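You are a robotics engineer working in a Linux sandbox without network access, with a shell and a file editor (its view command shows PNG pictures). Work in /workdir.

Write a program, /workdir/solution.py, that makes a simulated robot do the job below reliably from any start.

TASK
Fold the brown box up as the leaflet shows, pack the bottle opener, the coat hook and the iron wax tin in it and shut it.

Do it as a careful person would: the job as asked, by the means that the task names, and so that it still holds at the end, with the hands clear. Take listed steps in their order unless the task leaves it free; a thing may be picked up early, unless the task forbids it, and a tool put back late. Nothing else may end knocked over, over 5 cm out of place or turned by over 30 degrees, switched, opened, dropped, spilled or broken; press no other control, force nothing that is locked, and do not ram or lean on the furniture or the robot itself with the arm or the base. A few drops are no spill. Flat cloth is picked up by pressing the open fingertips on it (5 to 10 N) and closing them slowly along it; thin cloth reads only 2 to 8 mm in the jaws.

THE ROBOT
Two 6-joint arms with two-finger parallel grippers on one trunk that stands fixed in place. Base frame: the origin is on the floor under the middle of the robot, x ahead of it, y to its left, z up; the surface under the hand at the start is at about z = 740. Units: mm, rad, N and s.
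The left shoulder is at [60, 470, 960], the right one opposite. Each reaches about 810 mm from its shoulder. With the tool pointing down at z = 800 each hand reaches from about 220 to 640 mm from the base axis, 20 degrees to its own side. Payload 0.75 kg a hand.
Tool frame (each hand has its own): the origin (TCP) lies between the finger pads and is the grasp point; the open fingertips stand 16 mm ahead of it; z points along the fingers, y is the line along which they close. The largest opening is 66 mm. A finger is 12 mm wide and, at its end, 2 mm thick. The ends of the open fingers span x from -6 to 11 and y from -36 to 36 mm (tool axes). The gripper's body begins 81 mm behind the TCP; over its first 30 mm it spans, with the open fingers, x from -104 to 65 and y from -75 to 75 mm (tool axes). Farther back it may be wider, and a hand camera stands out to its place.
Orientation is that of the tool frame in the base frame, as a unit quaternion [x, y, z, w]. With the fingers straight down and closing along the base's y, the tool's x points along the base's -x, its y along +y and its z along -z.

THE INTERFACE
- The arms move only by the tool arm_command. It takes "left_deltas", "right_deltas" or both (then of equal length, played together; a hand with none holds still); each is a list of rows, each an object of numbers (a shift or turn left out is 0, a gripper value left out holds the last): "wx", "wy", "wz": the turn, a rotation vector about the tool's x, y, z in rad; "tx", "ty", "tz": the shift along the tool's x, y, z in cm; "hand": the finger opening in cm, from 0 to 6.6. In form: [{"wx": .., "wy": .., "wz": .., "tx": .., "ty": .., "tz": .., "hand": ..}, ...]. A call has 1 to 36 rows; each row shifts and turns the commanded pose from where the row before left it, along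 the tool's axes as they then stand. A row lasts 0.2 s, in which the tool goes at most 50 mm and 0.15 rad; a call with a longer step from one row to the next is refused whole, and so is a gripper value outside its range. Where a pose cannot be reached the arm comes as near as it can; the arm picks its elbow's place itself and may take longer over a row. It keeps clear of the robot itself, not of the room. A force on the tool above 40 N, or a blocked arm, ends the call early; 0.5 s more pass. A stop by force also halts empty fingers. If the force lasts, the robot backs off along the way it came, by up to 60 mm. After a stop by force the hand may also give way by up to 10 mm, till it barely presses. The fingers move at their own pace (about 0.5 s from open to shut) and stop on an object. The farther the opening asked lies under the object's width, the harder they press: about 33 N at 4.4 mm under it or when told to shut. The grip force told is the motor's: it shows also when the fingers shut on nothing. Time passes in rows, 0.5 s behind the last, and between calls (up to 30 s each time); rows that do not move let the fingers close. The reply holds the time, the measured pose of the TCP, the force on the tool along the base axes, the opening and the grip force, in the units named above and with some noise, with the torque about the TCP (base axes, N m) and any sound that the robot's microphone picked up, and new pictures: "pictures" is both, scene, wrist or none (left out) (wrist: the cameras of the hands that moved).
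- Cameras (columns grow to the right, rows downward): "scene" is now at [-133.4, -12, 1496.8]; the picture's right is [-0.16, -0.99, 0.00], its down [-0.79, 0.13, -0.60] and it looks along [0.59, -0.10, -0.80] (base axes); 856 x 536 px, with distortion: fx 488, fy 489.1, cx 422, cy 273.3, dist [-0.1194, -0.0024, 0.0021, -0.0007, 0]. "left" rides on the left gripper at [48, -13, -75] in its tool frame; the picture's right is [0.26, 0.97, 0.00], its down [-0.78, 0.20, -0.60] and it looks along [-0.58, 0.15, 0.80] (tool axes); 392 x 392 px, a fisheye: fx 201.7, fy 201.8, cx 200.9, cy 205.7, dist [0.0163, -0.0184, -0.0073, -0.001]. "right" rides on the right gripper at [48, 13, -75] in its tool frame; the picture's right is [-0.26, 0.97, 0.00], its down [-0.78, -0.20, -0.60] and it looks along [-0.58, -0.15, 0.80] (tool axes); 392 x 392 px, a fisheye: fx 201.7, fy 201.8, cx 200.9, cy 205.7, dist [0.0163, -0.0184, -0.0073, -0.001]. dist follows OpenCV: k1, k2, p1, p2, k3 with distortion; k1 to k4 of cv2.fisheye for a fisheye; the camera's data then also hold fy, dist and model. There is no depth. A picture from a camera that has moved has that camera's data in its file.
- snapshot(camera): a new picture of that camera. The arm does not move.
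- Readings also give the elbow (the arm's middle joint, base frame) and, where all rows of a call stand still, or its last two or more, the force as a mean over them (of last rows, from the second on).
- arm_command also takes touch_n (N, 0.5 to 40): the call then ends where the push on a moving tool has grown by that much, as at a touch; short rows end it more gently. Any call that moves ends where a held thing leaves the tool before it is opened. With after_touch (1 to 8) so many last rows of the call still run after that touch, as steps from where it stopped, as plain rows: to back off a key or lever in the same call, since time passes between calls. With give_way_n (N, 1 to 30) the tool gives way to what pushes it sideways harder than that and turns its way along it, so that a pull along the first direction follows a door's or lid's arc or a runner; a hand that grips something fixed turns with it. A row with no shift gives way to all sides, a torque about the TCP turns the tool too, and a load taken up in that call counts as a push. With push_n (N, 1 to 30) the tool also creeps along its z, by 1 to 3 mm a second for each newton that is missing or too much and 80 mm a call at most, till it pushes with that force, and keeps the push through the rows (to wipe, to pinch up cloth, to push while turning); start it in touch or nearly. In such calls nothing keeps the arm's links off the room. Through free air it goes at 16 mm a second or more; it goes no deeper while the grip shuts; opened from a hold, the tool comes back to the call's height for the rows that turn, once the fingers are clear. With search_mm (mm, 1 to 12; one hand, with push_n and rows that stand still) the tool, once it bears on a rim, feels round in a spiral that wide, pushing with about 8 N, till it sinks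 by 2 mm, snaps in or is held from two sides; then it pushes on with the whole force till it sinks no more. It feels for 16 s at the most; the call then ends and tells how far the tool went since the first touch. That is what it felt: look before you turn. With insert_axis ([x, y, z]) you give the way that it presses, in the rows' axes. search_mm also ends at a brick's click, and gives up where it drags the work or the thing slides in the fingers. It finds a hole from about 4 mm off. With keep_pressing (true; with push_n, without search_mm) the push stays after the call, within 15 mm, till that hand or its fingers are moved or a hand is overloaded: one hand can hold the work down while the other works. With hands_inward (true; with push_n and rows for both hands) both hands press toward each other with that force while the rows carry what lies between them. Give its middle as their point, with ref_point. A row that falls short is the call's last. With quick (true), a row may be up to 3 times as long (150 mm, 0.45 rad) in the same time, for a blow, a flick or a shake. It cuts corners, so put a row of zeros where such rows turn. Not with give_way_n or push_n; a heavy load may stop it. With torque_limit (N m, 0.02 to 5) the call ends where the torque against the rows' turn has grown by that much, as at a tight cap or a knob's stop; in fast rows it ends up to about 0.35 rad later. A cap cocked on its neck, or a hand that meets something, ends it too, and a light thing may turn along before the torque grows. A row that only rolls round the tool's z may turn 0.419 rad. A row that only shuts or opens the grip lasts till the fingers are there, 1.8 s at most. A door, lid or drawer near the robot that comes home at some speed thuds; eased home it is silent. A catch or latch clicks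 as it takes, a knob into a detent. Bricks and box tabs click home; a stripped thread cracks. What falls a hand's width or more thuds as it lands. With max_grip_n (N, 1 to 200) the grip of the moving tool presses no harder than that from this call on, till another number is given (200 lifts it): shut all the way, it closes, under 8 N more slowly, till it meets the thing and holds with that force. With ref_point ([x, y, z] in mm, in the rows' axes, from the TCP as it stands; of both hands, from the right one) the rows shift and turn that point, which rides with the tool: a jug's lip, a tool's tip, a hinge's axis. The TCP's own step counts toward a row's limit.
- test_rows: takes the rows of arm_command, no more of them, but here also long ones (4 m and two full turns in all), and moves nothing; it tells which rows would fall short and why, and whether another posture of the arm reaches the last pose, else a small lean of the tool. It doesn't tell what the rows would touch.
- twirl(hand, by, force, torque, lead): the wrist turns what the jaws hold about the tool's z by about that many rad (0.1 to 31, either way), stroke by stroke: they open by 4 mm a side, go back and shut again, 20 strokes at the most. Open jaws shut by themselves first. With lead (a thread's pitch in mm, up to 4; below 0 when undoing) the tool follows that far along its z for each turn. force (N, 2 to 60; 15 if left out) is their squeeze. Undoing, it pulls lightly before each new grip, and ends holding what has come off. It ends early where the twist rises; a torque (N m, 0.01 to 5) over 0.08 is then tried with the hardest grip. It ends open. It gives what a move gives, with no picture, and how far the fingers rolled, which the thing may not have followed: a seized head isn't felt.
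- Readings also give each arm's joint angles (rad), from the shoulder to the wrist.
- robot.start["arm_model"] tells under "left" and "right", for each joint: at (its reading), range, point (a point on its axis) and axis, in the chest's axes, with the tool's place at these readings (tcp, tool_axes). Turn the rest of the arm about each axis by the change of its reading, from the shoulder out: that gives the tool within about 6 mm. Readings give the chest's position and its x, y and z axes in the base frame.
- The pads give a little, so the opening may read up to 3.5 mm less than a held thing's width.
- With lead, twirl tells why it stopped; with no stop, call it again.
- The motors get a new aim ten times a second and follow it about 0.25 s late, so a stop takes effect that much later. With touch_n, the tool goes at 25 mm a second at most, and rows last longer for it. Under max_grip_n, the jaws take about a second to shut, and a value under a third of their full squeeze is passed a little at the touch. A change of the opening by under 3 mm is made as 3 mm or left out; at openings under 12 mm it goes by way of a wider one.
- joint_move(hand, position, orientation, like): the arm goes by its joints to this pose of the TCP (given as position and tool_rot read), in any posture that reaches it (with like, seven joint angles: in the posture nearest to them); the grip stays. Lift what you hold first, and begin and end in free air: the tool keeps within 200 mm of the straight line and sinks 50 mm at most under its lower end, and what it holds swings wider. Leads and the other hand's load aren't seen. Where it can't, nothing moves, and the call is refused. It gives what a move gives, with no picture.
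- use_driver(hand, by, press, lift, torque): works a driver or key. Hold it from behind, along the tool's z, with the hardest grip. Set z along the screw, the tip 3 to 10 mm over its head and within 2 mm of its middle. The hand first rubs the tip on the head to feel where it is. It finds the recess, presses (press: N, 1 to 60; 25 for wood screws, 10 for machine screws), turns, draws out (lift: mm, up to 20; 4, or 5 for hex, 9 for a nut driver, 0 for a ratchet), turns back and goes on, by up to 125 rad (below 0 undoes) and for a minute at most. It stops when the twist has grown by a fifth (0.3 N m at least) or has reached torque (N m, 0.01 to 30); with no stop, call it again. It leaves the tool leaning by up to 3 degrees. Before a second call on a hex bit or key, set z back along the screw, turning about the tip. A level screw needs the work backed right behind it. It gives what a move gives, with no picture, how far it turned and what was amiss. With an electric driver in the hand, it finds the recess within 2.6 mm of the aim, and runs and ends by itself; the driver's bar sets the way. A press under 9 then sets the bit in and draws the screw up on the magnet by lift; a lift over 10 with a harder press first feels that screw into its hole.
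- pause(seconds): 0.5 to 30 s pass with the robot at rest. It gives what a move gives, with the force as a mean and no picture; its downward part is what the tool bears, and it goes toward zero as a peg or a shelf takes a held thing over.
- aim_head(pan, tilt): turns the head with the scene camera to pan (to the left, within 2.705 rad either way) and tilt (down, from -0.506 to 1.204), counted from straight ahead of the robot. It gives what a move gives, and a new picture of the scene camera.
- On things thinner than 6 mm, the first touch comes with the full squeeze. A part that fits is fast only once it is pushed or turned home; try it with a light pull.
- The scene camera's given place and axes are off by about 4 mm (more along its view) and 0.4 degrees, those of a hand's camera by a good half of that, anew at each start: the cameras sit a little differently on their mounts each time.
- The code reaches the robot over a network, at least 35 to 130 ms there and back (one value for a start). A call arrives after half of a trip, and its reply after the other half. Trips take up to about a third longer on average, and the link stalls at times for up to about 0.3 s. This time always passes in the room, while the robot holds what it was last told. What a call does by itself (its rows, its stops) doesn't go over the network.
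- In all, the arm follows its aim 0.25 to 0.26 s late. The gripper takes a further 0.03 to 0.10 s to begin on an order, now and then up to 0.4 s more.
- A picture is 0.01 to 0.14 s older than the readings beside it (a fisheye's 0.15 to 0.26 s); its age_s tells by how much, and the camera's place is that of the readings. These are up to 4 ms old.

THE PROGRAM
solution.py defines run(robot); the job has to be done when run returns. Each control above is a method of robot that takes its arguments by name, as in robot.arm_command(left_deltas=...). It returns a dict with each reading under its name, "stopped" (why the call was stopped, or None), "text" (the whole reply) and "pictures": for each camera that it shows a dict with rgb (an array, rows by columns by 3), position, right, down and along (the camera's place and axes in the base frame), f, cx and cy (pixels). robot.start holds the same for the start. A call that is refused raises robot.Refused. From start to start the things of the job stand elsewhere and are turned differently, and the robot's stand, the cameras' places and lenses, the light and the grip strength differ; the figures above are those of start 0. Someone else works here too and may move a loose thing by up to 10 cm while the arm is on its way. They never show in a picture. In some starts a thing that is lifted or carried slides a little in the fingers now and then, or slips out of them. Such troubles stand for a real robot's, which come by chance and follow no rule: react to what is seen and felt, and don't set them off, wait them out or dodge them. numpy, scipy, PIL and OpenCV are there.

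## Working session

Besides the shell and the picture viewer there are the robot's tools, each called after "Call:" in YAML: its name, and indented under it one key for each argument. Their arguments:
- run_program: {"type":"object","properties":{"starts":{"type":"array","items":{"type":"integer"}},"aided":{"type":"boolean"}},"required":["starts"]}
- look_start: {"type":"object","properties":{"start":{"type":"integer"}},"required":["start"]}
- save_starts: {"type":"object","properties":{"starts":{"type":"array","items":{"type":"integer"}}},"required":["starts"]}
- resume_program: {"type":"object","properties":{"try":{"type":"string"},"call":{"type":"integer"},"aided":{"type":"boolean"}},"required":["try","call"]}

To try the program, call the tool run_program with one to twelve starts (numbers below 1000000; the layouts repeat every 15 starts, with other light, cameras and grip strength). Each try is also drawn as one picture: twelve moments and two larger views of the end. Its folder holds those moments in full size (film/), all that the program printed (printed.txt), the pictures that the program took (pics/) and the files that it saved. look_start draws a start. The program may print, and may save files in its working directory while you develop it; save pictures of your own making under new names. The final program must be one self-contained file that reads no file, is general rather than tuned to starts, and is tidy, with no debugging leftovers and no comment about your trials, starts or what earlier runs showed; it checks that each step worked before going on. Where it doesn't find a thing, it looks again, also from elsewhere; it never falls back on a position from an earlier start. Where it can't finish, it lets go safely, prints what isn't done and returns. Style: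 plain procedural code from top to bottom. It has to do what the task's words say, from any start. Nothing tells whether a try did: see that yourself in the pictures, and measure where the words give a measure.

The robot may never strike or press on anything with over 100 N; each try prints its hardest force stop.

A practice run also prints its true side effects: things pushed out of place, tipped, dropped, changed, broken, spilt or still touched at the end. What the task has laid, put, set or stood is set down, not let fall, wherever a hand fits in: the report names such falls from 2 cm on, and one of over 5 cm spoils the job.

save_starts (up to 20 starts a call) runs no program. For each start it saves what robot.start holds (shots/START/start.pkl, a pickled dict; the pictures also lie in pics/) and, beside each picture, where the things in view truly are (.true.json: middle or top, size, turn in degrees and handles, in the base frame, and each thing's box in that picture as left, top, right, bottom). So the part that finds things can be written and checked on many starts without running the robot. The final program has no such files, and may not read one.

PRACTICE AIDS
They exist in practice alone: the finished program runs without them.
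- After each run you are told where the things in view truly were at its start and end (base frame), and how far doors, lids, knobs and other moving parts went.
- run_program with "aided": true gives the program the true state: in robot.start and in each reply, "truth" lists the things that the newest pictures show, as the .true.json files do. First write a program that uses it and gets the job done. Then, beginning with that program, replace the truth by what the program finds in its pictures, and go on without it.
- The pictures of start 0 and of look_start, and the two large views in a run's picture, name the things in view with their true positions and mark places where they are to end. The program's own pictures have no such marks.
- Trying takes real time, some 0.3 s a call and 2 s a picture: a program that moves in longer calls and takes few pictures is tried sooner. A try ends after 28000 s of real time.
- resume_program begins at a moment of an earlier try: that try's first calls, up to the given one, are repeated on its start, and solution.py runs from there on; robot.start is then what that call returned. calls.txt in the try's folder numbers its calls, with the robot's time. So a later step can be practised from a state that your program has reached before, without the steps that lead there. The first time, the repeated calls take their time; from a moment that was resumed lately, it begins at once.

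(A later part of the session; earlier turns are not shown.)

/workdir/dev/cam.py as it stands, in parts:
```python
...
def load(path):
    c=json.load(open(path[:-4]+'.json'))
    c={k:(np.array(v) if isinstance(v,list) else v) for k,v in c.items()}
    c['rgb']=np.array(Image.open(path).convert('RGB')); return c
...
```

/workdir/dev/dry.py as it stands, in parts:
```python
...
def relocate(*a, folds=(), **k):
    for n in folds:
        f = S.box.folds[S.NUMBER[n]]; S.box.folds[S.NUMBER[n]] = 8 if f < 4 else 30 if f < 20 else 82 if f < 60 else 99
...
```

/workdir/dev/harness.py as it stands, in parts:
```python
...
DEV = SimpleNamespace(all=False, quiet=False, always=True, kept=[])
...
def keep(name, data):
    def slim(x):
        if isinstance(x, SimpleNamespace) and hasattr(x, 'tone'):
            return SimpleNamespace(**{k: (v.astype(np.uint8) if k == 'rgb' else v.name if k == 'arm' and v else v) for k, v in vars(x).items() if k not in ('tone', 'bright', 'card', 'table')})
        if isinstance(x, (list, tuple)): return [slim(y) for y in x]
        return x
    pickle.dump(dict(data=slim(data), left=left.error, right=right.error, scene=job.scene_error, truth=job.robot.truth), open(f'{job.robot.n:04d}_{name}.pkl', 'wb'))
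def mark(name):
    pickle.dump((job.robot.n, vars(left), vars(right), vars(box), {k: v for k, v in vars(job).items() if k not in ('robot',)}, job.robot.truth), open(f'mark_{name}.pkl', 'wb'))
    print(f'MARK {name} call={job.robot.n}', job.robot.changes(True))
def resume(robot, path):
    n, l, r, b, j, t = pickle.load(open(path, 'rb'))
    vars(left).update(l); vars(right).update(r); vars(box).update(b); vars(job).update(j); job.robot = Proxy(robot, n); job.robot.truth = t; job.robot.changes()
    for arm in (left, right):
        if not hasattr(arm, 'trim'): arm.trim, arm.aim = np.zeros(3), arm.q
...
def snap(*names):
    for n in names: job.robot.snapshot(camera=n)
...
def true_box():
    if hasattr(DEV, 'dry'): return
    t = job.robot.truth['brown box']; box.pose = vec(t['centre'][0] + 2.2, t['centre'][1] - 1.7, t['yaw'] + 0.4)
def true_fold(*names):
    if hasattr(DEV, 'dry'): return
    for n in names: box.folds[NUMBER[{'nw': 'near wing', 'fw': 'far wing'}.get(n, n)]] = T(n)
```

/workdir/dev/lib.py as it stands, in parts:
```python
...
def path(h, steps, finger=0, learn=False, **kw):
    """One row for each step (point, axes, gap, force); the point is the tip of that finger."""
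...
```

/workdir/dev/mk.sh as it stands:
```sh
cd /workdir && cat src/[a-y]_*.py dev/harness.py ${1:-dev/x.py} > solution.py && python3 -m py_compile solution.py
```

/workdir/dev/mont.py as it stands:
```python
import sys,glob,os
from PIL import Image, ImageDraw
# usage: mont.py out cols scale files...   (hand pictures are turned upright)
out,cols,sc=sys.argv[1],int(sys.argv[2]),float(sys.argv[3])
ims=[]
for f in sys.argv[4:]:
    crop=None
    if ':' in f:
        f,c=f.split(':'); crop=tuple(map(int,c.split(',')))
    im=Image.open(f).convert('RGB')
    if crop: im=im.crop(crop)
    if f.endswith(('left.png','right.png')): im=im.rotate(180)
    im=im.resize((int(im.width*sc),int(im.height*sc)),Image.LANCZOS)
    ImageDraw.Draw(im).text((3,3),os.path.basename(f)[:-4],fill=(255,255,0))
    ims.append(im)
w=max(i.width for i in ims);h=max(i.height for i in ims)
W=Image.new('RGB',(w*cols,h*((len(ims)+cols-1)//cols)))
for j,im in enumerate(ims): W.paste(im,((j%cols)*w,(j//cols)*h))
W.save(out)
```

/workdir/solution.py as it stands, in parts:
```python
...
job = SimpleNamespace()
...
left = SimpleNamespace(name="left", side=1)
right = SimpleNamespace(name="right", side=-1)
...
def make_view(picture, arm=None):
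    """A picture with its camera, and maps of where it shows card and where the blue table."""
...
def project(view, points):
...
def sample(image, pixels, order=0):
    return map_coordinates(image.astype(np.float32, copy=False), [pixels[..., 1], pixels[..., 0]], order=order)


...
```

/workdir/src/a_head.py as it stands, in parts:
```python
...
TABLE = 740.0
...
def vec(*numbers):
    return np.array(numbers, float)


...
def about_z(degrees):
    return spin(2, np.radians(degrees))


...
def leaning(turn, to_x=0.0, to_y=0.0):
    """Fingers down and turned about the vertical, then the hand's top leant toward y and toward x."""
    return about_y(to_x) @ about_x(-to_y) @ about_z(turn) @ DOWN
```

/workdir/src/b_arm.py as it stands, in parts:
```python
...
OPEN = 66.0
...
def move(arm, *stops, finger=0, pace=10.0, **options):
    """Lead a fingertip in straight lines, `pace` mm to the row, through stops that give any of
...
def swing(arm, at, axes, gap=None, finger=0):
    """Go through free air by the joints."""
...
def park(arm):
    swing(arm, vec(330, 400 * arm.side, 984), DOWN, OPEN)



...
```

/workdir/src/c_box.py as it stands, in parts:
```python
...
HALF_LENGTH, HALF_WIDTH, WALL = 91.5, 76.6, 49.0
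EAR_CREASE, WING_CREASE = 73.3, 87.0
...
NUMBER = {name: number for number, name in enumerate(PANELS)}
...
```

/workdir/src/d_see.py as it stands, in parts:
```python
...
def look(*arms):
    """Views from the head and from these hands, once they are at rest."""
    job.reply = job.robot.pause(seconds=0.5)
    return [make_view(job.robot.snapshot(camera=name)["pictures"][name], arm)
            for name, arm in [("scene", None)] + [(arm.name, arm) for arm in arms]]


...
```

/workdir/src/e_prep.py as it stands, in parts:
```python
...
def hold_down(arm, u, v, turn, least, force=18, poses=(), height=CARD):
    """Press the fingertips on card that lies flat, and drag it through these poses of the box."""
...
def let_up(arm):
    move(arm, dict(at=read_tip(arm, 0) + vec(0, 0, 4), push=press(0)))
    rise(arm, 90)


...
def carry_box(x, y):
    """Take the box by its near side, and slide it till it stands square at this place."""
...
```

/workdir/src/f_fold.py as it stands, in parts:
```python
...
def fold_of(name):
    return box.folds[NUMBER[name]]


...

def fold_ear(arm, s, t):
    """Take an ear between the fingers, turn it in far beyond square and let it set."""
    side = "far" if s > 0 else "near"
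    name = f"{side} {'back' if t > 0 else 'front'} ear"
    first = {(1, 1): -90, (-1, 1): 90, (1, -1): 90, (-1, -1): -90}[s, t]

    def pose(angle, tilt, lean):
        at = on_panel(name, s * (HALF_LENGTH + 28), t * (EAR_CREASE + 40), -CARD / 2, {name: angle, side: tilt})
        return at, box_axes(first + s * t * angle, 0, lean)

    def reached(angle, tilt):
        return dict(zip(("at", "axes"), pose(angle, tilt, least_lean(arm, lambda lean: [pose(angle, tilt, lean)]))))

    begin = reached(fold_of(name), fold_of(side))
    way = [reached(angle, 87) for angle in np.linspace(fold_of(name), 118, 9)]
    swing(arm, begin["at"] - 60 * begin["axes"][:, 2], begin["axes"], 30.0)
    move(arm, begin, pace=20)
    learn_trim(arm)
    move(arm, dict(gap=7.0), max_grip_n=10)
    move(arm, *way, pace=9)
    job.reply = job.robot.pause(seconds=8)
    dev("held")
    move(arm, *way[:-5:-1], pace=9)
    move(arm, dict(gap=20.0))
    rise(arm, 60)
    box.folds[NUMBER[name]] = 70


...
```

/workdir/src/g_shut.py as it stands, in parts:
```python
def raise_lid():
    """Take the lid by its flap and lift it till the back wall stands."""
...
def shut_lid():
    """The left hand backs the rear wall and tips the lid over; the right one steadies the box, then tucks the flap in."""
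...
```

Call:
resume_program:
  try: "049_start0"
  call: 647
  aided: true

```text
start 0: the program crashed; ended at 1262 s after 54 calls; force stops 0; side effects: gift box front is still touched; gift box lid is still touched; picture: runs/051_start0/film.png
truly, at the start (base frame, mm): brown box middle [433.0, 10.0, 741.0], turned -1.0 degrees; bottle opener middle [263.0, -197.0, 748.0], turned 95.0 degrees; brown box inside top [433.0, 11.0, 743.0], turned -1.0 degrees; coat hook middle [492.0, -203.0, 749.0], turned 150.0 degrees; iron wax tin middle [345.0, -226.0, 749.0], turned 75.0 degrees; brown box left side middle [317.0, 11.0, 741.0], turned to 0.0 degrees (shut 90.0, open 0.0); brown box left front ear middle [316.0, -92.0, 741.0], turned to -0.0 degrees (shut 90.0, open 0.0); brown box left back ear middle [318.0, 111.0, 741.0], turned to 0.0 degrees (shut 90.0, open 0.0); brown box front wall middle [432.0, -92.0, 741.0], turned to -0.0 degrees (shut 90.0, open 0.0); brown box back wall middle [434.0, 111.0, 741.0], turned to -0.0 degrees (shut 90.0, open 0.0); brown box wall top middle [431.0, -120.0, 741.0], turned to -0.0 degrees (shut 90.0, open 0.0); brown box inner wall middle [431.0, -147.0, 741.0], turned to -0.0 degrees (shut 90.0, open 0.0); brown box right side middle [549.0, 8.0, 741.0], turned to 0.0 degrees (shut 90.0, open 0.0); brown box left lid wing middle [329.0, 211.0, 741.0], turned to 0.0 degrees (shut 90.0, open 0.0); brown box right front ear middle [548.0, -94.0, 741.0], turned to -0.0 degrees (shut 90.0, open 0.0); brown box lid middle [435.0, 207.0, 741.0], turned to 0.0 degrees (shut 90.0, open 0.0)
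truly, at the end (base frame, mm): brown box middle [375.0, 48.0, 798.0], turned -3.0 degrees; bottle opener middle [263.0, -197.0, 748.0], turned 95.0 degrees; brown box inside top [375.0, 48.0, 800.0], turned -3.0 degrees; coat hook middle [492.0, -203.0, 749.0], turned 150.0 degrees; iron wax tin middle [345.0, -226.0, 749.0], turned 75.0 degrees; brown box wall top middle [371.0, -37.0, 777.0], turned to 82.7 degrees (shut 90.0, open 0.0); brown box front wall middle [371.0, -21.0, 758.0], turned to 90.3 degrees (shut 90.0, open 0.0); brown box inner wall middle [372.0, -17.0, 763.0], turned to 96.4 degrees (shut 90.0, open 0.0); brown box back wall middle [378.0, 112.0, 876.0], turned to 9.9 degrees (shut 90.0, open 0.0); brown box left back ear middle [310.0, 88.0, 876.0], turned to 69.4 degrees (shut 90.0, open 0.0); brown box right back ear middle [443.0, 82.0, 876.0], turned to 69.3 degrees (shut 90.0, open 0.0); brown box left side middle [282.0, 34.0, 814.0], turned to 88.8 degrees (shut 90.0, open 0.0); brown box right side middle [466.0, 25.0, 814.0], turned to 88.8 degrees (shut 90.0, open 0.0); brown box lid middle [376.0, 73.0, 946.0], turned to 78.8 degrees (shut 90.0, open 0.0); brown box left lid wing middle [289.0, 62.0, 934.0], turned to 91.3 degrees (shut 90.0, open 0.0); brown box right lid wing middle [459.0, 54.0, 934.0], turned to 99.7 degrees (shut 90.0, open 0.0)
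truly, parts that move: brown box left side turns from 90 (shut) to 0 (open) degrees: 0 at the start, 0 to 89.7 on the way, 88.8 at the end; brown box left front ear turns from 90 (shut) to 0 (open) degrees: -0 at the start, -0 to -0 on the way, -0 at the end; brown box left back ear turns from 90 (shut) to 0 (open) degrees: 0 at the start, 0 to 71.3 on the way, 69.4 at the end; brown box front wall turns from 90 (shut) to 0 (open) degrees: -0 at the start, -0 to 90.6 on the way, 90.3 at the end; brown box back wall turns from 90 (shut) to 0 (open) degrees: -0 at the start, -0.4 to 12 on the way, 9.9 at the end; brown box wall top turns from 90 (shut) to 0 (open) degrees: -0 at the start, -0 to 82.7 on the way, 82.7 at the end; brown box inner wall turns from 90 (shut) to 0 (open) degrees: -0 at the start, -0 to 96.8 on the way, 96.4 at the end; brown box right side turns from 90 (shut) to 0 (open) degrees: 0 at the start, 0 to 89.5 on the way, 88.8 at the end
67.3
 670r [-3 19 9] e[-1 -0 -1] F-3 g3.4/0 box=361,89,1/0/0
MARK raised call=673 box=361,89,1/0/0 front=89.5 inner=96.7 nbe=68.4 nfe=89.6 nw=91.3 near=88.7 lid=41.8 flap=69.0 fbe=67.3 ffe=89.6 fw=100.1 far=88.7 top=82.4
 678l [0 209 66] e[1 1 1] F-3 g66.1/0 box=361,88,0/0/0 lid=54.1
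 679l [0 149 66] e[0 1 0] F2 g66.1/0 box=361,90,7/0/5 back=4.5 lid=73.1
 680l [-0 109 66] e[6 8 1] F5 g66.1/0 box=366,78,48/0/23 back=1.7 lid=48.3
 681l [0 89 66] e[15 16 2] F6 g66.1/0 box=375,67,48/0/24
 682l [0 67 66] e[-6 -6 1] F2 g66.1/0 box=363,81,58/-2/40 lid=44.2
 683l [0 63 64] e[-2 -1 -1] F-2 g66.1/0 box=361,86,54/0/45 lid=45.0
 684l [-0 59 62] e[-3 -2 -1] F-3 g66.1/0 box=361,86,59/0/49
 685l [0 56 59] e[0 0 1] F-2 g66.1/0 box=363,84,63/0/52 back=4.0 lid=54.6
 686l [0 53 55] e[8 5 4] F2 g65.5/0 box=369,78,63/0/52 back=8.7 front=90.5 lid=69.2
 689l [0 53 55] e[8 5 4] F1 g65.8/0 lid=70.4
 690r [0 -105 88] e[8 -15 -18] F-10 g50.1/0 box=374,53,92/-1/33 lid=90.6
 693r [0 -80 88] e[14 -31 -24] F-7 g50.1/1 box=381,63,89/-1/35 back=9.9
 694r [-0 -70 88] e[16 -35 -29] F-8 g50.1/1 box=384,69,88/-1/37 fbe=68.2
 695r [-0 -61 88] e[18 -38 -32] F-9 g50.1/1 box=386,74,87/-2/39
 696r [-0 -62 75] e[16 -33 -26] F-6 g50.1/0 box=385,77,84/-2/41 nbe=69.3 lid=89.8 fbe=69.0
 697r [-0 -64 60] e[15 -27 -21] F-6 g50.1/1 box=383,80,79/-2/45 back=10.7 lid=86.3
 700l [-0 48 48] e[37 32 10] F19 g66.1/0 box=394,66,67/-3/46 back=11.4 nbe=70.1 lid=90.0 fbe=70.0
 701 stop [2.1, 0.9, 2.6] [379.6, 153.8, 809.6] [369.1, -51.5, 762.2]
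 701r [-0 -95 64] e[3 -27 -54] F0 g50.1/0 box=375,48,57/-3/48 back=9.9 lid=78.8 fbe=69.3 stopped in row 4 (right hand): the arm was blocked (hand on something outside); the commanded pose is now the measured one
Traceback (most recent call last):
  File "solution.py", line 934, in run
    shut_lid(); snap('scene'); mark('shut')
    ~~~~~~~~^^
  File "solution.py", line 853, in shut_lid
    move(right, dict(at=on_box(0, -95, 64), push=press(0)))
    ~~~~^^^^^^^^^^^^^^^^^^^^^^^^^^^^^^^^^^^^^^^^^^^^^^^^^^^
  File "solution.py", line 263, in move
    send(arm, rows, **options)
    ~~~~^^^^^^^^^^^^^^^^^^^^^^
  File "solution.py", line 226, in send
    raise Stopped(f"the {arm.name} arm was stopped on its way")
<run_path>.Stopped: the right arm was stopped on its way
```

```bash
cd /workdir; head -16 runs/051_start0/printed.txt | cut -c1-200; ls runs/051_start0/film runs/051_start0/pics; python3 dev/mont.py pics/m.png 3 1.5 $(for f in runs/051_start0/film/0[6-9]* runs/051_start0/film/1*; do echo $f:120,120,480,380; done)
```

```text
 650l [-92 0 28] e[2 0 -0] F4 g2.2/17 box=355,16,0/3/0
 651l [-92 -0 28] e[2 -0 0] F-4 g2.2/17 box=363,88,1/-1/0
#656 seen 319 [365.1  87.2  -0.4] 
 660r [0 18 6] e[-1 -0 -1] F16 g3.4/0 box=363,88,0/-1/0
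 663l [-0 269 19] e[2 -0 1] F0 g2.2/17 flap=87.1
 664l [0 54 201] e[5 9 -10] F-14 g2.2/16 box=365,91,13/-1/9 back=10.8 nbe=68.5 near=88.5 lid=89.7 flap=27.9 fbe=67.8 far=88.4
#665 held box=367,91,13/-2/10 back=12.0 nbe=70.5 lid=88.6 fbe=70.2
 666l [0 195 152] e[-2 -5 -4] F-8 g2.5/18 box=362,91,1/0/0 nbe=71.3 lid=45.7 flap=75.6 fbe=71.2
 667l [-0 195 152] e[1 0 1] F-1 g30.2/0 box=362,90,0/0/0 back=0.1 nbe=68.4 lid=42.0 flap=69.0 fbe=67.3
 670r [-3 19 9] e[-1 -0 -1] F-3 g3.4/0 box=361,89,1/0/0
MARK raised call=673 box=361,89,1/0/0 front=89.5 inner=96.7 nbe=68.4 nfe=89.6 nw=91.3 near=88.7 lid=41.8 flap=69.0 fbe=67.3 ffe=89.6 fw=100.1 far=88.7 top=82.4
 678l [0 209 66] e[1 1 1] F-3 g66.1/0 box=361,88,0/0/0 lid=54.1
 679l [0 149 66] e[0 1 0] F2 g66.1/0 box=361,90,7/0/5 back=4.5 lid=73.1
 680l [-0 109 66] e[6 8 1] F5 g66.1/0 box=366,78,48/0/23 back=1.7 lid=48.3
 681l [0 89 66] e[15 16 2] F6 g66.1/0 box=375,67,48/0/24
 682l [0 67 66] e[-6 -6 1] F2 g66.1/0 box=363,81,58/-2/40 lid=44.2
runs/051_start0/film:
00_1163s.png
01_1177s.png
02_1177s.png
03_1223s.png
04_1223s.png
05_1247s.png
06_1247s.png
07_1251s.png
08_1251s.png
09_1258s.png
10_1258s.png
11_1262s.png

runs/051_start0/pics:
714_left.json
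714_left.png
722_scene.json
722_scene.png
723_left.json
723_left.png
740_scene.json
740_scene.png
754_scene.json
754_scene.png
755_right.json
755_right.png
758_scene.json
758_scene.png
759_right.json
759_right.png
765_scene.json
765_scene.png
766_right.json
766_right.png
```

View /workdir/pics/m.png

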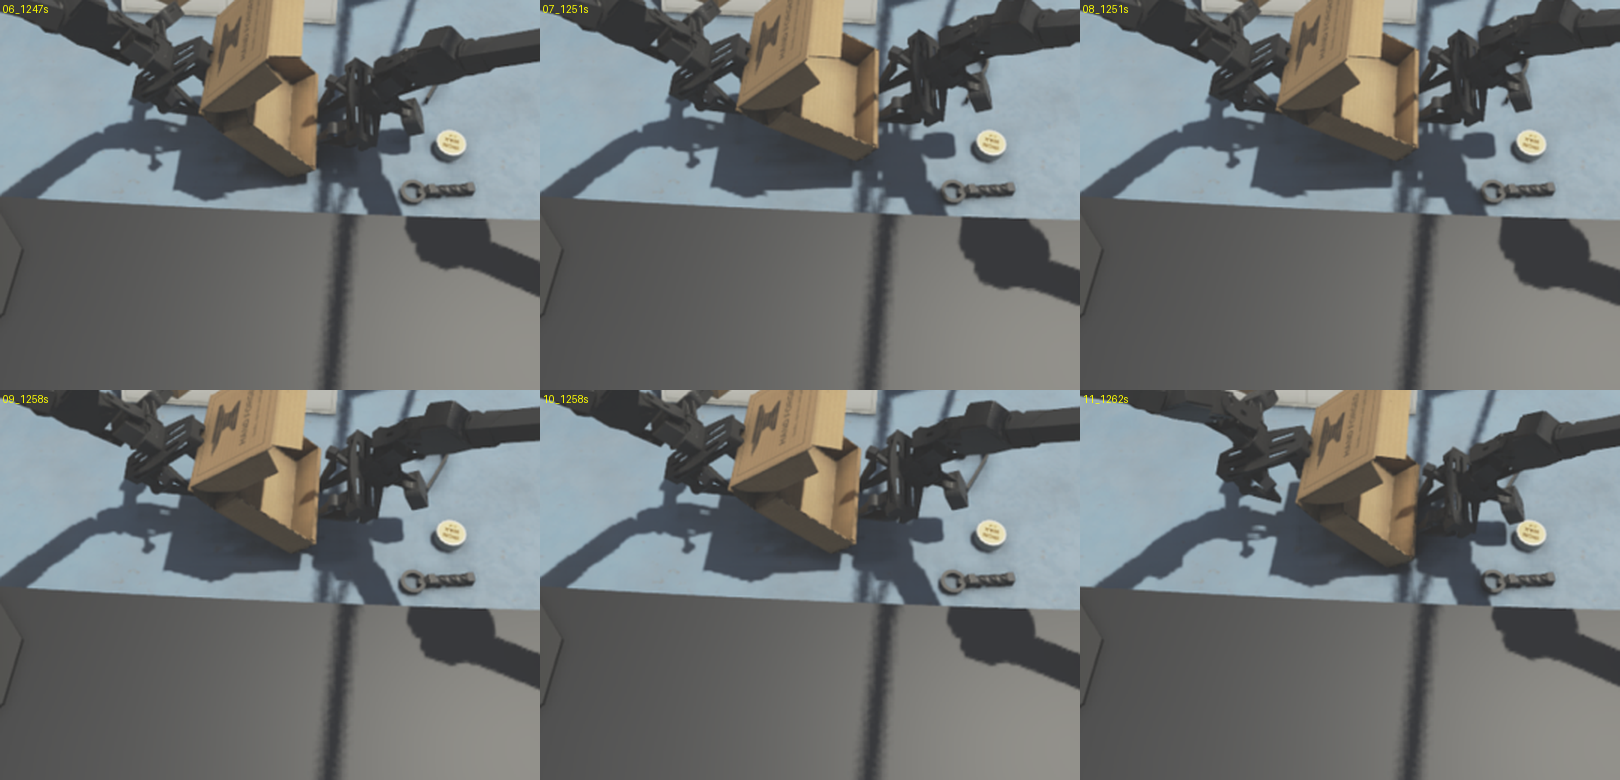

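```bash
cd /workdir; python3 - <<'E'
s=open('src/f_fold.py').read()
s=s.replace("def fold_ear(arm, s, t):","def fold_ear(arm, s, t, furthest):")
s=s.replace("s * (HALF_LENGTH + 28), t * (EAR_CREASE + 40)","s * (HALF_LENGTH + 30), t * (EAR_CREASE + 42)")
s=s.replace("way = [reached(angle, 87) for angle in np.linspace(fold_of(name), 118, 9)]",
"""tilt, rest = max(fold_of(side), 87), 0.63 * (furthest - 7)
    way = [reached(angle, tilt) for angle in np.linspace(fold_of(name), furthest, 11)]""")
s=s.replace("    move(arm, *way[:-5:-1], pace=9)\n","    move(arm, *(reached(angle, tilt) for angle in np.linspace(furthest, rest, 6)[1:]), pace=9)\n").replace("box.folds[NUMBER[name]] = 70","box.folds[NUMBER[name]] = rest")
open('src/f_fold.py','w').write(s)
E
cat > dev/x.py <<'E'
def run(robot):
    resume(robot, '/workdir/runs/049_start0/mark_wings.pkl')
    carry_box(365, 90); relocate(left); park(left)
    hold_down(right, 0, -73, -90, 30, 15, height=52)
    fold_ear(left, 1, 1, 160); fold_ear(left, -1, 1, 160); let_up(right); park(right); relocate(left); park(left); mark('ears')
    raise_lid(); park(right); true_box(); true_fold('back', 'lid', 'flap'); snap('scene'); mark('raised')
    if fold_of('back') < 20: return
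    shut_lid(); snap('scene'); mark('shut')
E
sh dev/mk.sh && python3 dev/dry.py | grep -v shut_lid
```

```text
left fold_ear:764 d405~other.eye=4 d405~other.finger-1=15
left fold_ear:767 d405~other.eye=4
left raise_lid:821 rail~other.forearm=20
left raise_lid:824 rail~other.forearm=26
dry ok 75 calls
```

```bash
cd /workdir; sed -i 's/hold_down(right, 0, -73, -90, 30, 15, height=52)/hold_down(right, 0, -73, -90, 40, 12, height=52)/' dev/x.py; sh dev/mk.sh && python3 dev/dry.py | grep -v shut_lid
```

```text
left fold_ear:764 d405~other.eye=17
left fold_ear:767 d405~other.eye=18
left raise_lid:821 rail~other.forearm=20
left raise_lid:824 rail~other.forearm=26
dry ok 75 calls
```

Call:
resume_program:
  try: "049_start0"
  call: 647
  aided: true

```text
start 0: the program ran to its end; ended at 1347 s after 92 calls; force stops 0; side effects: none; picture: runs/052_start0/film.png
truly, at the start (base frame, mm): brown box middle [433.0, 10.0, 741.0], turned -1.0 degrees; bottle opener middle [263.0, -197.0, 748.0], turned 95.0 degrees; brown box inside top [433.0, 11.0, 743.0], turned -1.0 degrees; coat hook middle [492.0, -203.0, 749.0], turned 150.0 degrees; iron wax tin middle [345.0, -226.0, 749.0], turned 75.0 degrees; brown box left side middle [317.0, 11.0, 741.0], turned to 0.0 degrees (shut 90.0, open 0.0); brown box left front ear middle [316.0, -92.0, 741.0], turned to -0.0 degrees (shut 90.0, open 0.0); brown box left back ear middle [318.0, 111.0, 741.0], turned to 0.0 degrees (shut 90.0, open 0.0); brown box front wall middle [432.0, -92.0, 741.0], turned to -0.0 degrees (shut 90.0, open 0.0); brown box back wall middle [434.0, 111.0, 741.0], turned to -0.0 degrees (shut 90.0, open 0.0); brown box wall top middle [431.0, -120.0, 741.0], turned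 to -0.0 degrees (shut 90.0, open 0.0); brown box inner wall middle [431.0, -147.0, 741.0], turned to -0.0 degrees (shut 90.0, open 0.0); brown box right side middle [549.0, 8.0, 741.0], turned to 0.0 degrees (shut 90.0, open 0.0); brown box left lid wing middle [329.0, 211.0, 741.0], turned to 0.0 degrees (shut 90.0, open 0.0); brown box right front ear middle [548.0, -94.0, 741.0], turned to -0.0 degrees (shut 90.0, open 0.0); brown box lid middle [435.0, 207.0, 741.0], turned to 0.0 degrees (shut 90.0, open 0.0)
truly, at the end (base frame, mm): brown box middle [318.0, 165.0, 741.0], turned -20.0 degrees; bottle opener middle [263.0, -197.0, 748.0], turned 95.0 degrees; brown box inside top [318.0, 167.0, 743.0], turned -20.0 degrees; coat hook middle [492.0, -203.0, 749.0], turned 150.0 degrees; iron wax tin middle [345.0, -226.0, 749.0], turned 75.0 degrees; brown box lid flap middle [393.0, 366.0, 879.0], turned to 85.2 degrees (shut 90.0, open 0.0); brown box left lid wing middle [293.0, 346.0, 834.0], turned to 91.1 degrees (shut 90.0, open 0.0); brown box lid middle [377.0, 325.0, 818.0], turned to -0.7 degrees (shut 90.0, open 0.0); brown box right lid wing middle [453.0, 287.0, 834.0], turned to 99.9 degrees (shut 90.0, open 0.0); brown box left back ear middle [283.0, 257.0, 766.0], turned to 89.8 degrees (shut 90.0, open 0.0); brown box back wall middle [351.0, 255.0, 757.0], turned to 39.6 degrees (shut 90.0, open 0.0); brown box right back ear middle [404.0, 211.0, 766.0], turned to 89.7 degrees (shut 90.0, open 0.0); brown box left side middle [232.0, 197.0, 766.0], turned to 88.9 degrees (shut 90.0, open 0.0); brown box right side middle [404.0, 133.0, 766.0], turned to 88.9 degrees (shut 90.0, open 0.0); brown box wall top middle [292.0, 96.0, 791.0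], turned to 83.5 degrees (shut 90.0, open 0.0); brown box left front ear middle [233.0, 118.0, 767.0], turned to 89.6 degrees (shut 90.0, open 0.0)
truly, parts that move: brown box left side turns from 90 (shut) to 0 (open) degrees: 0 at the start, 0 to 89.7 on the way, 88.9 at the end; brown box left front ear turns from 90 (shut) to 0 (open) degrees: -0 at the start, -0 to 90.8 on the way, 89.6 at the end; brown box left back ear turns from 90 (shut) to 0 (open) degrees: 0 at the start, 0 to 153.9 on the way, 89.8 at the end; brown box front wall turns from 90 (shut) to 0 (open) degrees: -0 at the start, -0 to 90.5 on the way, 89.4 at the end; brown box back wall turns from 90 (shut) to 0 (open) degrees: -0 at the start, -1.1 to 91 on the way, 39.6 at the end; brown box wall top turns from 90 (shut) to 0 (open) degrees: -0 at the start, -0 to 83.5 on the way, 83.5 at the end; brown box inner wall turns from 90 (shut) to 0 (open) degrees: -0 at the start, -0 to 96.8 on the way, 95.6 at the end; brown box right side turns from 90 (shut) to 0 (open) degrees: 0 at the start, 0 to 89.5 on the way, 88.9 at the end
2 seen 447 [364.7  87.6  -0.2] 
MARK ears call=683 box=363,88,1/0/0 front=89.4 inner=96.6 nbe=90.0 nfe=89.6 nw=91.3 near=88.7 flap=84.9 fbe=89.9 ffe=89.6 fw=100.1 far=88.8 top=82.5
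 686r [-0 18 6] e[0 -1 -1] F15 g3.9/0 box=363,88,0/0/0
 689l [-0 269 19] e[2 -1 -1] F2 g2.2/18 flap=86.8
 690l [-0 54 201] e[3 3 4] F-0 g2.2/17 back=84.1 lid=10.2 flap=45.1
#691 held back=85.5 lid=8.8
 692l [-0 195 152] e[2 0 1] F-3 g2.2/17 back=45.3 lid=1.5 flap=90.2
 693l [-0 195 152] e[1 0 0] F-1 g29.7/0 back=40.4 lid=0.3 flap=85.6
 696r [0 17 9] e[-1 -1 -1] F-3 g3.9/0 box=362,87,0/0/0
MARK raised call=699 box=362,87,0/0/0 back=39.7 front=89.5 inner=96.6 nbe=89.9 nfe=89.6 nw=91.2 near=88.8 flap=85.6 fbe=89.8 ffe=89.6 fw=100.1 far=88.8 top=82.5
 704l [-0 209 66] e[2 1 3] F-1 g65.5/0 box=363,87,0/0/0 back=40.9
 705l [0 149 66] e[-1 0 -1] F4 g65.5/0 back=58.0 lid=1.2
 706l [0 109 66] e[-0 1 -1] F3 g65.5/0 box=363,90,13/1/9 back=67.0 lid=2.3
 707l [0 89 66] e[1 2 -1] F3 g65.5/0 box=362,92,24/1/18 back=72.3 lid=0.8
 708l [0 67 66] e[4 3 2] F5 g65.8/1 box=365,87,43/1/34 back=85.0 front=90.5 nfe=90.7
 709l [-0 63 64] e[8 9 2] F3 g65.8/0 box=369,84,41/0/32 back=90.5
 710l [0 59 62] e[14 14 4] F5 g65.5/0 box=374,80,40/0/31
 711l [0 56 59] e[15 14 1] F4 g65.0/0 box=375,70,35/-1/27
 712l [-0 53 55] e[18 19 0] F3 g64.4/0 box=379,66,31/-1/23
 715l [-0 53 55] e[18 19 0] F4 g64.7/0 box=378,65,31/-1/23
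 716r [0 -105 88] e[11 -16 -8] F-2 g49.8/0 box=370,45,63/-1/2
 719r [0 -80 88] e[27 -31 -10] F3 g49.8/0 box=377,56,61/-2/3
 720r [-0 -70 88] e[30 -36 -13] F3 g49.8/0 box=381,61,60/-3/2
 721r [-0 -61 88] e[33 -38 -13] F4 g49.8/0 box=387,67,59/-3/2
 722r [0 -62 75] e[31 -36 -14] F2 g49.8/0 box=388,70,52/-3/3
 723r [-0 -64 60] e[30 -33 -14] F0 g49.8/0 box=388,71,44/-3/9
 726l [-0 48 48] e[24 44 -12] F2 g62.4/0 box=382,71,27/-2/5 nbe=91.4 fbe=91.4
 727r [-0 -95 64] e[15 -19 -10] F-6 g49.8/0 box=370,54,30/-1/5 nbe=93.0 fbe=93.0
 728l [0 47 43] e[-3 1 -5] F2 g65.5/0 box=352,26,17/-3/11 front=89.4 inner=95.6 nbe=104.5 nfe=89.6 fbe=104.5 top=83.5
 729l [-0 57 49] e[0 -1 -1] F-2 g65.8/0 box=351,36,22/-6/15 back=87.0 nbe=90.5 fbe=90.5
 730l [-0 78 136] e[-1 1 -3] F-3 g65.5/0 box=333,90,67/-23/50 back=54.0
 731l [-32 315 244] e[-1 -1 -2] F1 g65.5/0 box=318,165,0/-20/0 nbe=89.8 lid=-0.7 fbe=89.7
 732r [-0 -134 110] e[-1 2 1] F-3 g49.8/0 back=39.6
MARK shut call=739 box=318,165,0/-20/0 back=39.6 front=89.4 inner=95.6 nbe=89.8 nfe=89.6 nw=91.1 near=88.9 flap=85.2 fbe=89.7 ffe=89.6 fw=99.9 far=88.9 top=83.5
```

```bash
cd /workdir
python3 dev/mont.py pics/m.png 5 0.75 $(for i in $(seq 0 14); do echo shots/$i/pics/000_scene.png:330,120,756,440; done); python3 - <<'E'
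import json
for i in range(15):
    d=json.load(open(f'/workdir/shots/{i}/pics/000_scene.true.json'))
    print(i,*[f"{t['name'][:6]} {t['centre'][0]:.0f},{t['centre'][1]:.0f}/{t['yaw']:.0f} {t['size']}" for t in d['things'] if not t['name'].startswith('brown box')],sep=' | ')
E
```

```text
0 | bottle 263,-197/95 [116.0, 39.0, 16.0] | coat h 492,-203/150 [107.0, 50.0, 18.0] | iron w 345,-226/75 [49.0, 49.0, 19.0]
1 | bottle 426,-146/-125 [116.0, 39.0, 16.0] | coat h 578,-239/-35 [107.0, 50.0, 18.0] | iron w 378,-281/72 [49.0, 49.0, 19.0]
2 | bottle 345,-273/-87 [116.0, 39.0, 16.0] | coat h 528,-336/5 [107.0, 50.0, 18.0] | iron w 459,-231/28 [49.0, 49.0, 19.0]
3 | bottle 387,-159/-87 [116.0, 39.0, 16.0] | coat h 484,-299/-64 [107.0, 50.0, 18.0] | iron w 283,-265/41 [49.0, 49.0, 19.0]
4 | bottle 479,-175/7 [116.0, 39.0, 16.0] | coat h 613,-243/113 [107.0, 50.0, 18.0] | iron w 413,-295/102 [49.0, 49.0, 19.0]
5 | bottle 563,-195/-20 [116.0, 39.0, 16.0] | coat h 404,-214/166 [107.0, 50.0, 18.0] | iron w 265,-255/66 [49.0, 49.0, 19.0]
6 | bottle 433,-167/175 [116.0, 39.0, 16.0] | coat h 636,-250/56 [107.0, 50.0, 18.0] | iron w 413,-251/-52 [49.0, 49.0, 19.0]
7 | bottle 255,-104/165 [116.0, 39.0, 16.0] | coat h 462,-233/172 [107.0, 50.0, 18.0] | iron w 338,-226/-113 [49.0, 49.0, 19.0]
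8 | bottle 375,-138/12 [116.0, 39.0, 16.0] | coat h 643,-240/4 [107.0, 50.0, 18.0] | iron w 375,-242/-61 [49.0, 49.0, 19.0]
9 | bottle 505,-202/-104 [116.0, 39.0, 16.0] | coat h 374,-240/39 [107.0, 50.0, 18.0] | iron w 659,-203/107 [49.0, 49.0, 19.0]
10 | bottle 322,-144/157 [116.0, 39.0, 16.0] | coat h 400,-255/-89 [107.0, 50.0, 18.0] | iron w 521,-321/31 [49.0, 49.0, 19.0]
11 | bottle 414,-218/165 [116.0, 39.0, 16.0] | coat h 531,-126/5 [107.0, 50.0, 18.0] | iron w 593,-215/67 [49.0, 49.0, 19.0]
12 | bottle 628,-167/15 [116.0, 39.0, 16.0] | coat h 582,-328/-23 [107.0, 50.0, 18.0] | iron w 488,-208/119 [49.0, 49.0, 19.0]
13 | bottle 403,-243/6 [116.0, 39.0, 16.0] | coat h 646,-157/73 [107.0, 50.0, 18.0] | iron w 570,-294/-35 [49.0, 49.0, 19.0]
14 | bottle 318,-108/-123 [116.0, 39.0, 16.0] | coat h 366,-299/46 [107.0, 50.0, 18.0] | iron w 504,-215/140 [49.0, 49.0, 19.0]
```

View /workdir/pics/m.png

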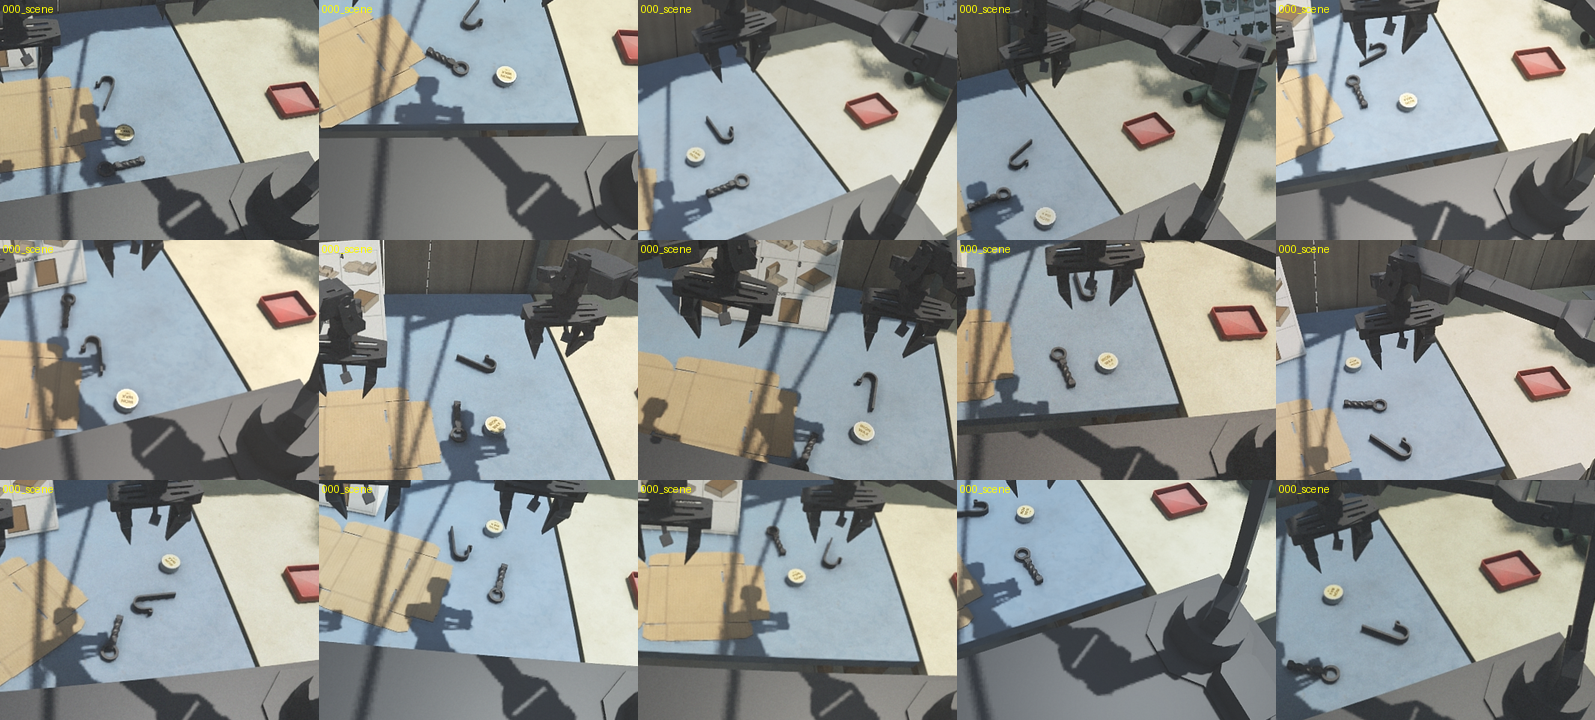

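```bash
cd /workdir; cat > dev/x.py <<'E'
def run(robot):
    resume(robot, '/workdir/runs/052_start0/mark_raised.pkl')
    DEV.quiet = True
    views = look()
    for x, y, turn in ((263, -197, 0), (263, -197, -90), (492, -203, 0), (492, -203, -90), (492, -203, 150), (345, -226, 0)):
        swing(right, vec(x, y, TABLE + 70) + about_z(turn) @ vec(20, 0, 0), leaning(turn, 0, 0), OPEN)
        views += look(right)[1:]
    keep('items', views)
    park(right)
E
sh dev/mk.sh && python3 dev/dry.py
```

```text
dry ok 7 calls
```

Call:
resume_program:
  try: "052_start0"
  call: 699
  aided: true

```text
start 0: the program ran to its end; ended at 1326 s after 27 calls; force stops 0; side effects: none; picture: runs/053_start0/film.png
truly, at the start (base frame, mm): brown box middle [433.0, 10.0, 741.0], turned -1.0 degrees; bottle opener middle [263.0, -197.0, 748.0], turned 95.0 degrees; brown box inside top [433.0, 11.0, 743.0], turned -1.0 degrees; coat hook middle [492.0, -203.0, 749.0], turned 150.0 degrees; iron wax tin middle [345.0, -226.0, 749.0], turned 75.0 degrees; brown box left side middle [317.0, 11.0, 741.0], turned to 0.0 degrees (shut 90.0, open 0.0); brown box left front ear middle [316.0, -92.0, 741.0], turned to -0.0 degrees (shut 90.0, open 0.0); brown box left back ear middle [318.0, 111.0, 741.0], turned to 0.0 degrees (shut 90.0, open 0.0); brown box front wall middle [432.0, -92.0, 741.0], turned to -0.0 degrees (shut 90.0, open 0.0); brown box back wall middle [434.0, 111.0, 741.0], turned to -0.0 degrees (shut 90.0, open 0.0); brown box wall top middle [431.0, -120.0, 741.0], turned to -0.0 degrees (shut 90.0, open 0.0); brown box inner wall middle [431.0, -147.0, 741.0], turned to -0.0 degrees (shut 90.0, open 0.0); brown box right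 side middle [549.0, 8.0, 741.0], turned to 0.0 degrees (shut 90.0, open 0.0); brown box left lid wing middle [329.0, 211.0, 741.0], turned to 0.0 degrees (shut 90.0, open 0.0); brown box right front ear middle [548.0, -94.0, 741.0], turned to -0.0 degrees (shut 90.0, open 0.0); brown box lid middle [435.0, 207.0, 741.0], turned to 0.0 degrees (shut 90.0, open 0.0)
truly, at the end (base frame, mm): brown box middle [362.0, 87.0, 741.0], turned 0.0 degrees; bottle opener middle [263.0, -197.0, 748.0], turned 95.0 degrees; brown box inside top [363.0, 88.0, 743.0], turned 0.0 degrees; coat hook middle [492.0, -203.0, 749.0], turned 150.0 degrees; iron wax tin middle [345.0, -226.0, 749.0], turned 75.0 degrees; brown box lid flap middle [363.0, 299.0, 881.0], turned to 85.6 degrees (shut 90.0, open 0.0); brown box left lid wing middle [277.0, 247.0, 835.0], turned to 91.2 degrees (shut 90.0, open 0.0); brown box lid middle [363.0, 256.0, 819.0], turned to 0.2 degrees (shut 90.0, open 0.0); brown box right lid wing middle [447.0, 246.0, 835.0], turned to 100.1 degrees (shut 90.0, open 0.0); brown box back wall middle [363.0, 182.0, 757.0], turned to 39.7 degrees (shut 90.0, open 0.0); brown box left back ear middle [298.0, 160.0, 767.0], turned to 89.9 degrees (shut 90.0, open 0.0); brown box right back ear middle [427.0, 160.0, 767.0], turned to 89.8 degrees (shut 90.0, open 0.0); brown box left side middle [270.0, 87.0, 766.0], turned to 88.8 degrees (shut 90.0, open 0.0); brown box right side middle [455.0, 86.0, 766.0], turned to 88.8 degrees (shut 90.0, open 0.0); scrap tray middle [377.0, -730.0, 752.0], turned -90.0 degrees; brown box wall top middle [362.0, 13.0, 791.0], turned to 82.5 degrees (shut 90.0, open 0.0)
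truly, parts that move: brown box left side turns from 90 (shut) to 0 (open) degrees: 0 at the start, 0 to 89.7 on the way, 88.8 at the end; brown box left front ear turns from 90 (shut) to 0 (open) degrees: -0 at the start, -0 to -0 on the way, -0 at the end; brown box left back ear turns from 90 (shut) to 0 (open) degrees: 0 at the start, 0 to 153.9 on the way, 89.9 at the end; brown box front wall turns from 90 (shut) to 0 (open) degrees: -0 at the start, -0 to 89.5 on the way, 89.5 at the end; brown box back wall turns from 90 (shut) to 0 (open) degrees: -0 at the start, -1.1 to 85.5 on the way, 39.7 at the end; brown box wall top turns from 90 (shut) to 0 (open) degrees: -0 at the start, -0 to 82.5 on the way, 82.5 at the end; brown box inner wall turns from 90 (shut) to 0 (open) degrees: -0 at the start, -0 to 96.8 on the way, 96.6 at the end; brown box right side turns from 90 (shut) to 0 (open) degrees: 0 at the start, 0 to 89.5 on the way, 88.8 at the end
```

```bash
cd /workdir; cat > dev/kept.py <<'E'
"""Load kept views for offline work."""
import sys, pickle, types, numpy as np, cv2
S = types.ModuleType('S'); exec(compile(open('/workdir/solution.py').read(), 'solution.py', 'exec'), S.__dict__)
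def revive(x):
    if isinstance(x, types.SimpleNamespace) and hasattr(x, 'rgb'):
        S.job.reply = None; arm = getattr(S, x.arm) if x.arm else None
        old = S.read_joints; S.read_joints = lambda a: x.q
        blur = cv2.GaussianBlur; cv2.GaussianBlur = lambda im, *a: im
        v = S.make_view(dict(rgb=x.rgb, position=x.place, right=x.axes[:, 0], down=x.axes[:, 1], along=x.axes[:, 2], f=x.focal[0], fy=x.focal[1], cx=x.middle[0], cy=x.middle[1], dist=x.lens), arm)
        S.read_joints = old; cv2.GaussianBlur = blur
        return v
    if isinstance(x, (list, tuple)): return [revive(y) for y in x]
    return x
def load(path):
    d = pickle.load(open(path, 'rb')); S.left.error, S.right.error, S.job.scene_error = d['left'], d['right'], d['scene']
    return revive(d['data']), d['truth']
E
cat > /tmp/t.py <<'E'
import sys,glob; sys.path.insert(0,'dev')
from kept import *
views,T=load(glob.glob('runs/053_start0/*items.pkl')[0])
rows=[]
for name,idx in (('bottle opener',(0,1,2)),('coat hook',(0,3,4,5)),('iron wax tin',(0,6))):
    t=T[name]; 
    for i in idx:
        a,b=np.meshgrid(np.arange(-70,70,0.35),np.arange(40,-40,-0.35))
        P=np.stack([a,b,0*a],-1)@S.about_z(t['yaw']).T+[t['centre'][0],t['centre'][1],749 if 'tin' not in name else 759]
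        px=S.project(views[i],P)
        im=np.stack([S.sample(views[i].rgb[...,k],px,1) for k in range(3)],-1)
        im=(255*(im/255)**0.7).astype(np.uint8)
        for g in range(-60,61,20):
            im[::4,int((g+70)/0.35)]=(255,0,0) if g else (255,255,0)
            if abs(g)<40: im[int((40-g)/0.35),::4]=(255,0,0) if g else (255,255,0)
        rows.append(im)
W=np.vstack([np.hstack(rows[i:i+3]) for i in (0,3,6)])
cv2.imwrite('pics/m.png',W[...,::-1])
E
python3 /tmp/t.py; python3 dev/mont.py pics/a.png 3 1 $(ls runs/053_start0/pics/*right.png | tail -6)
```

```text
(no output)
```

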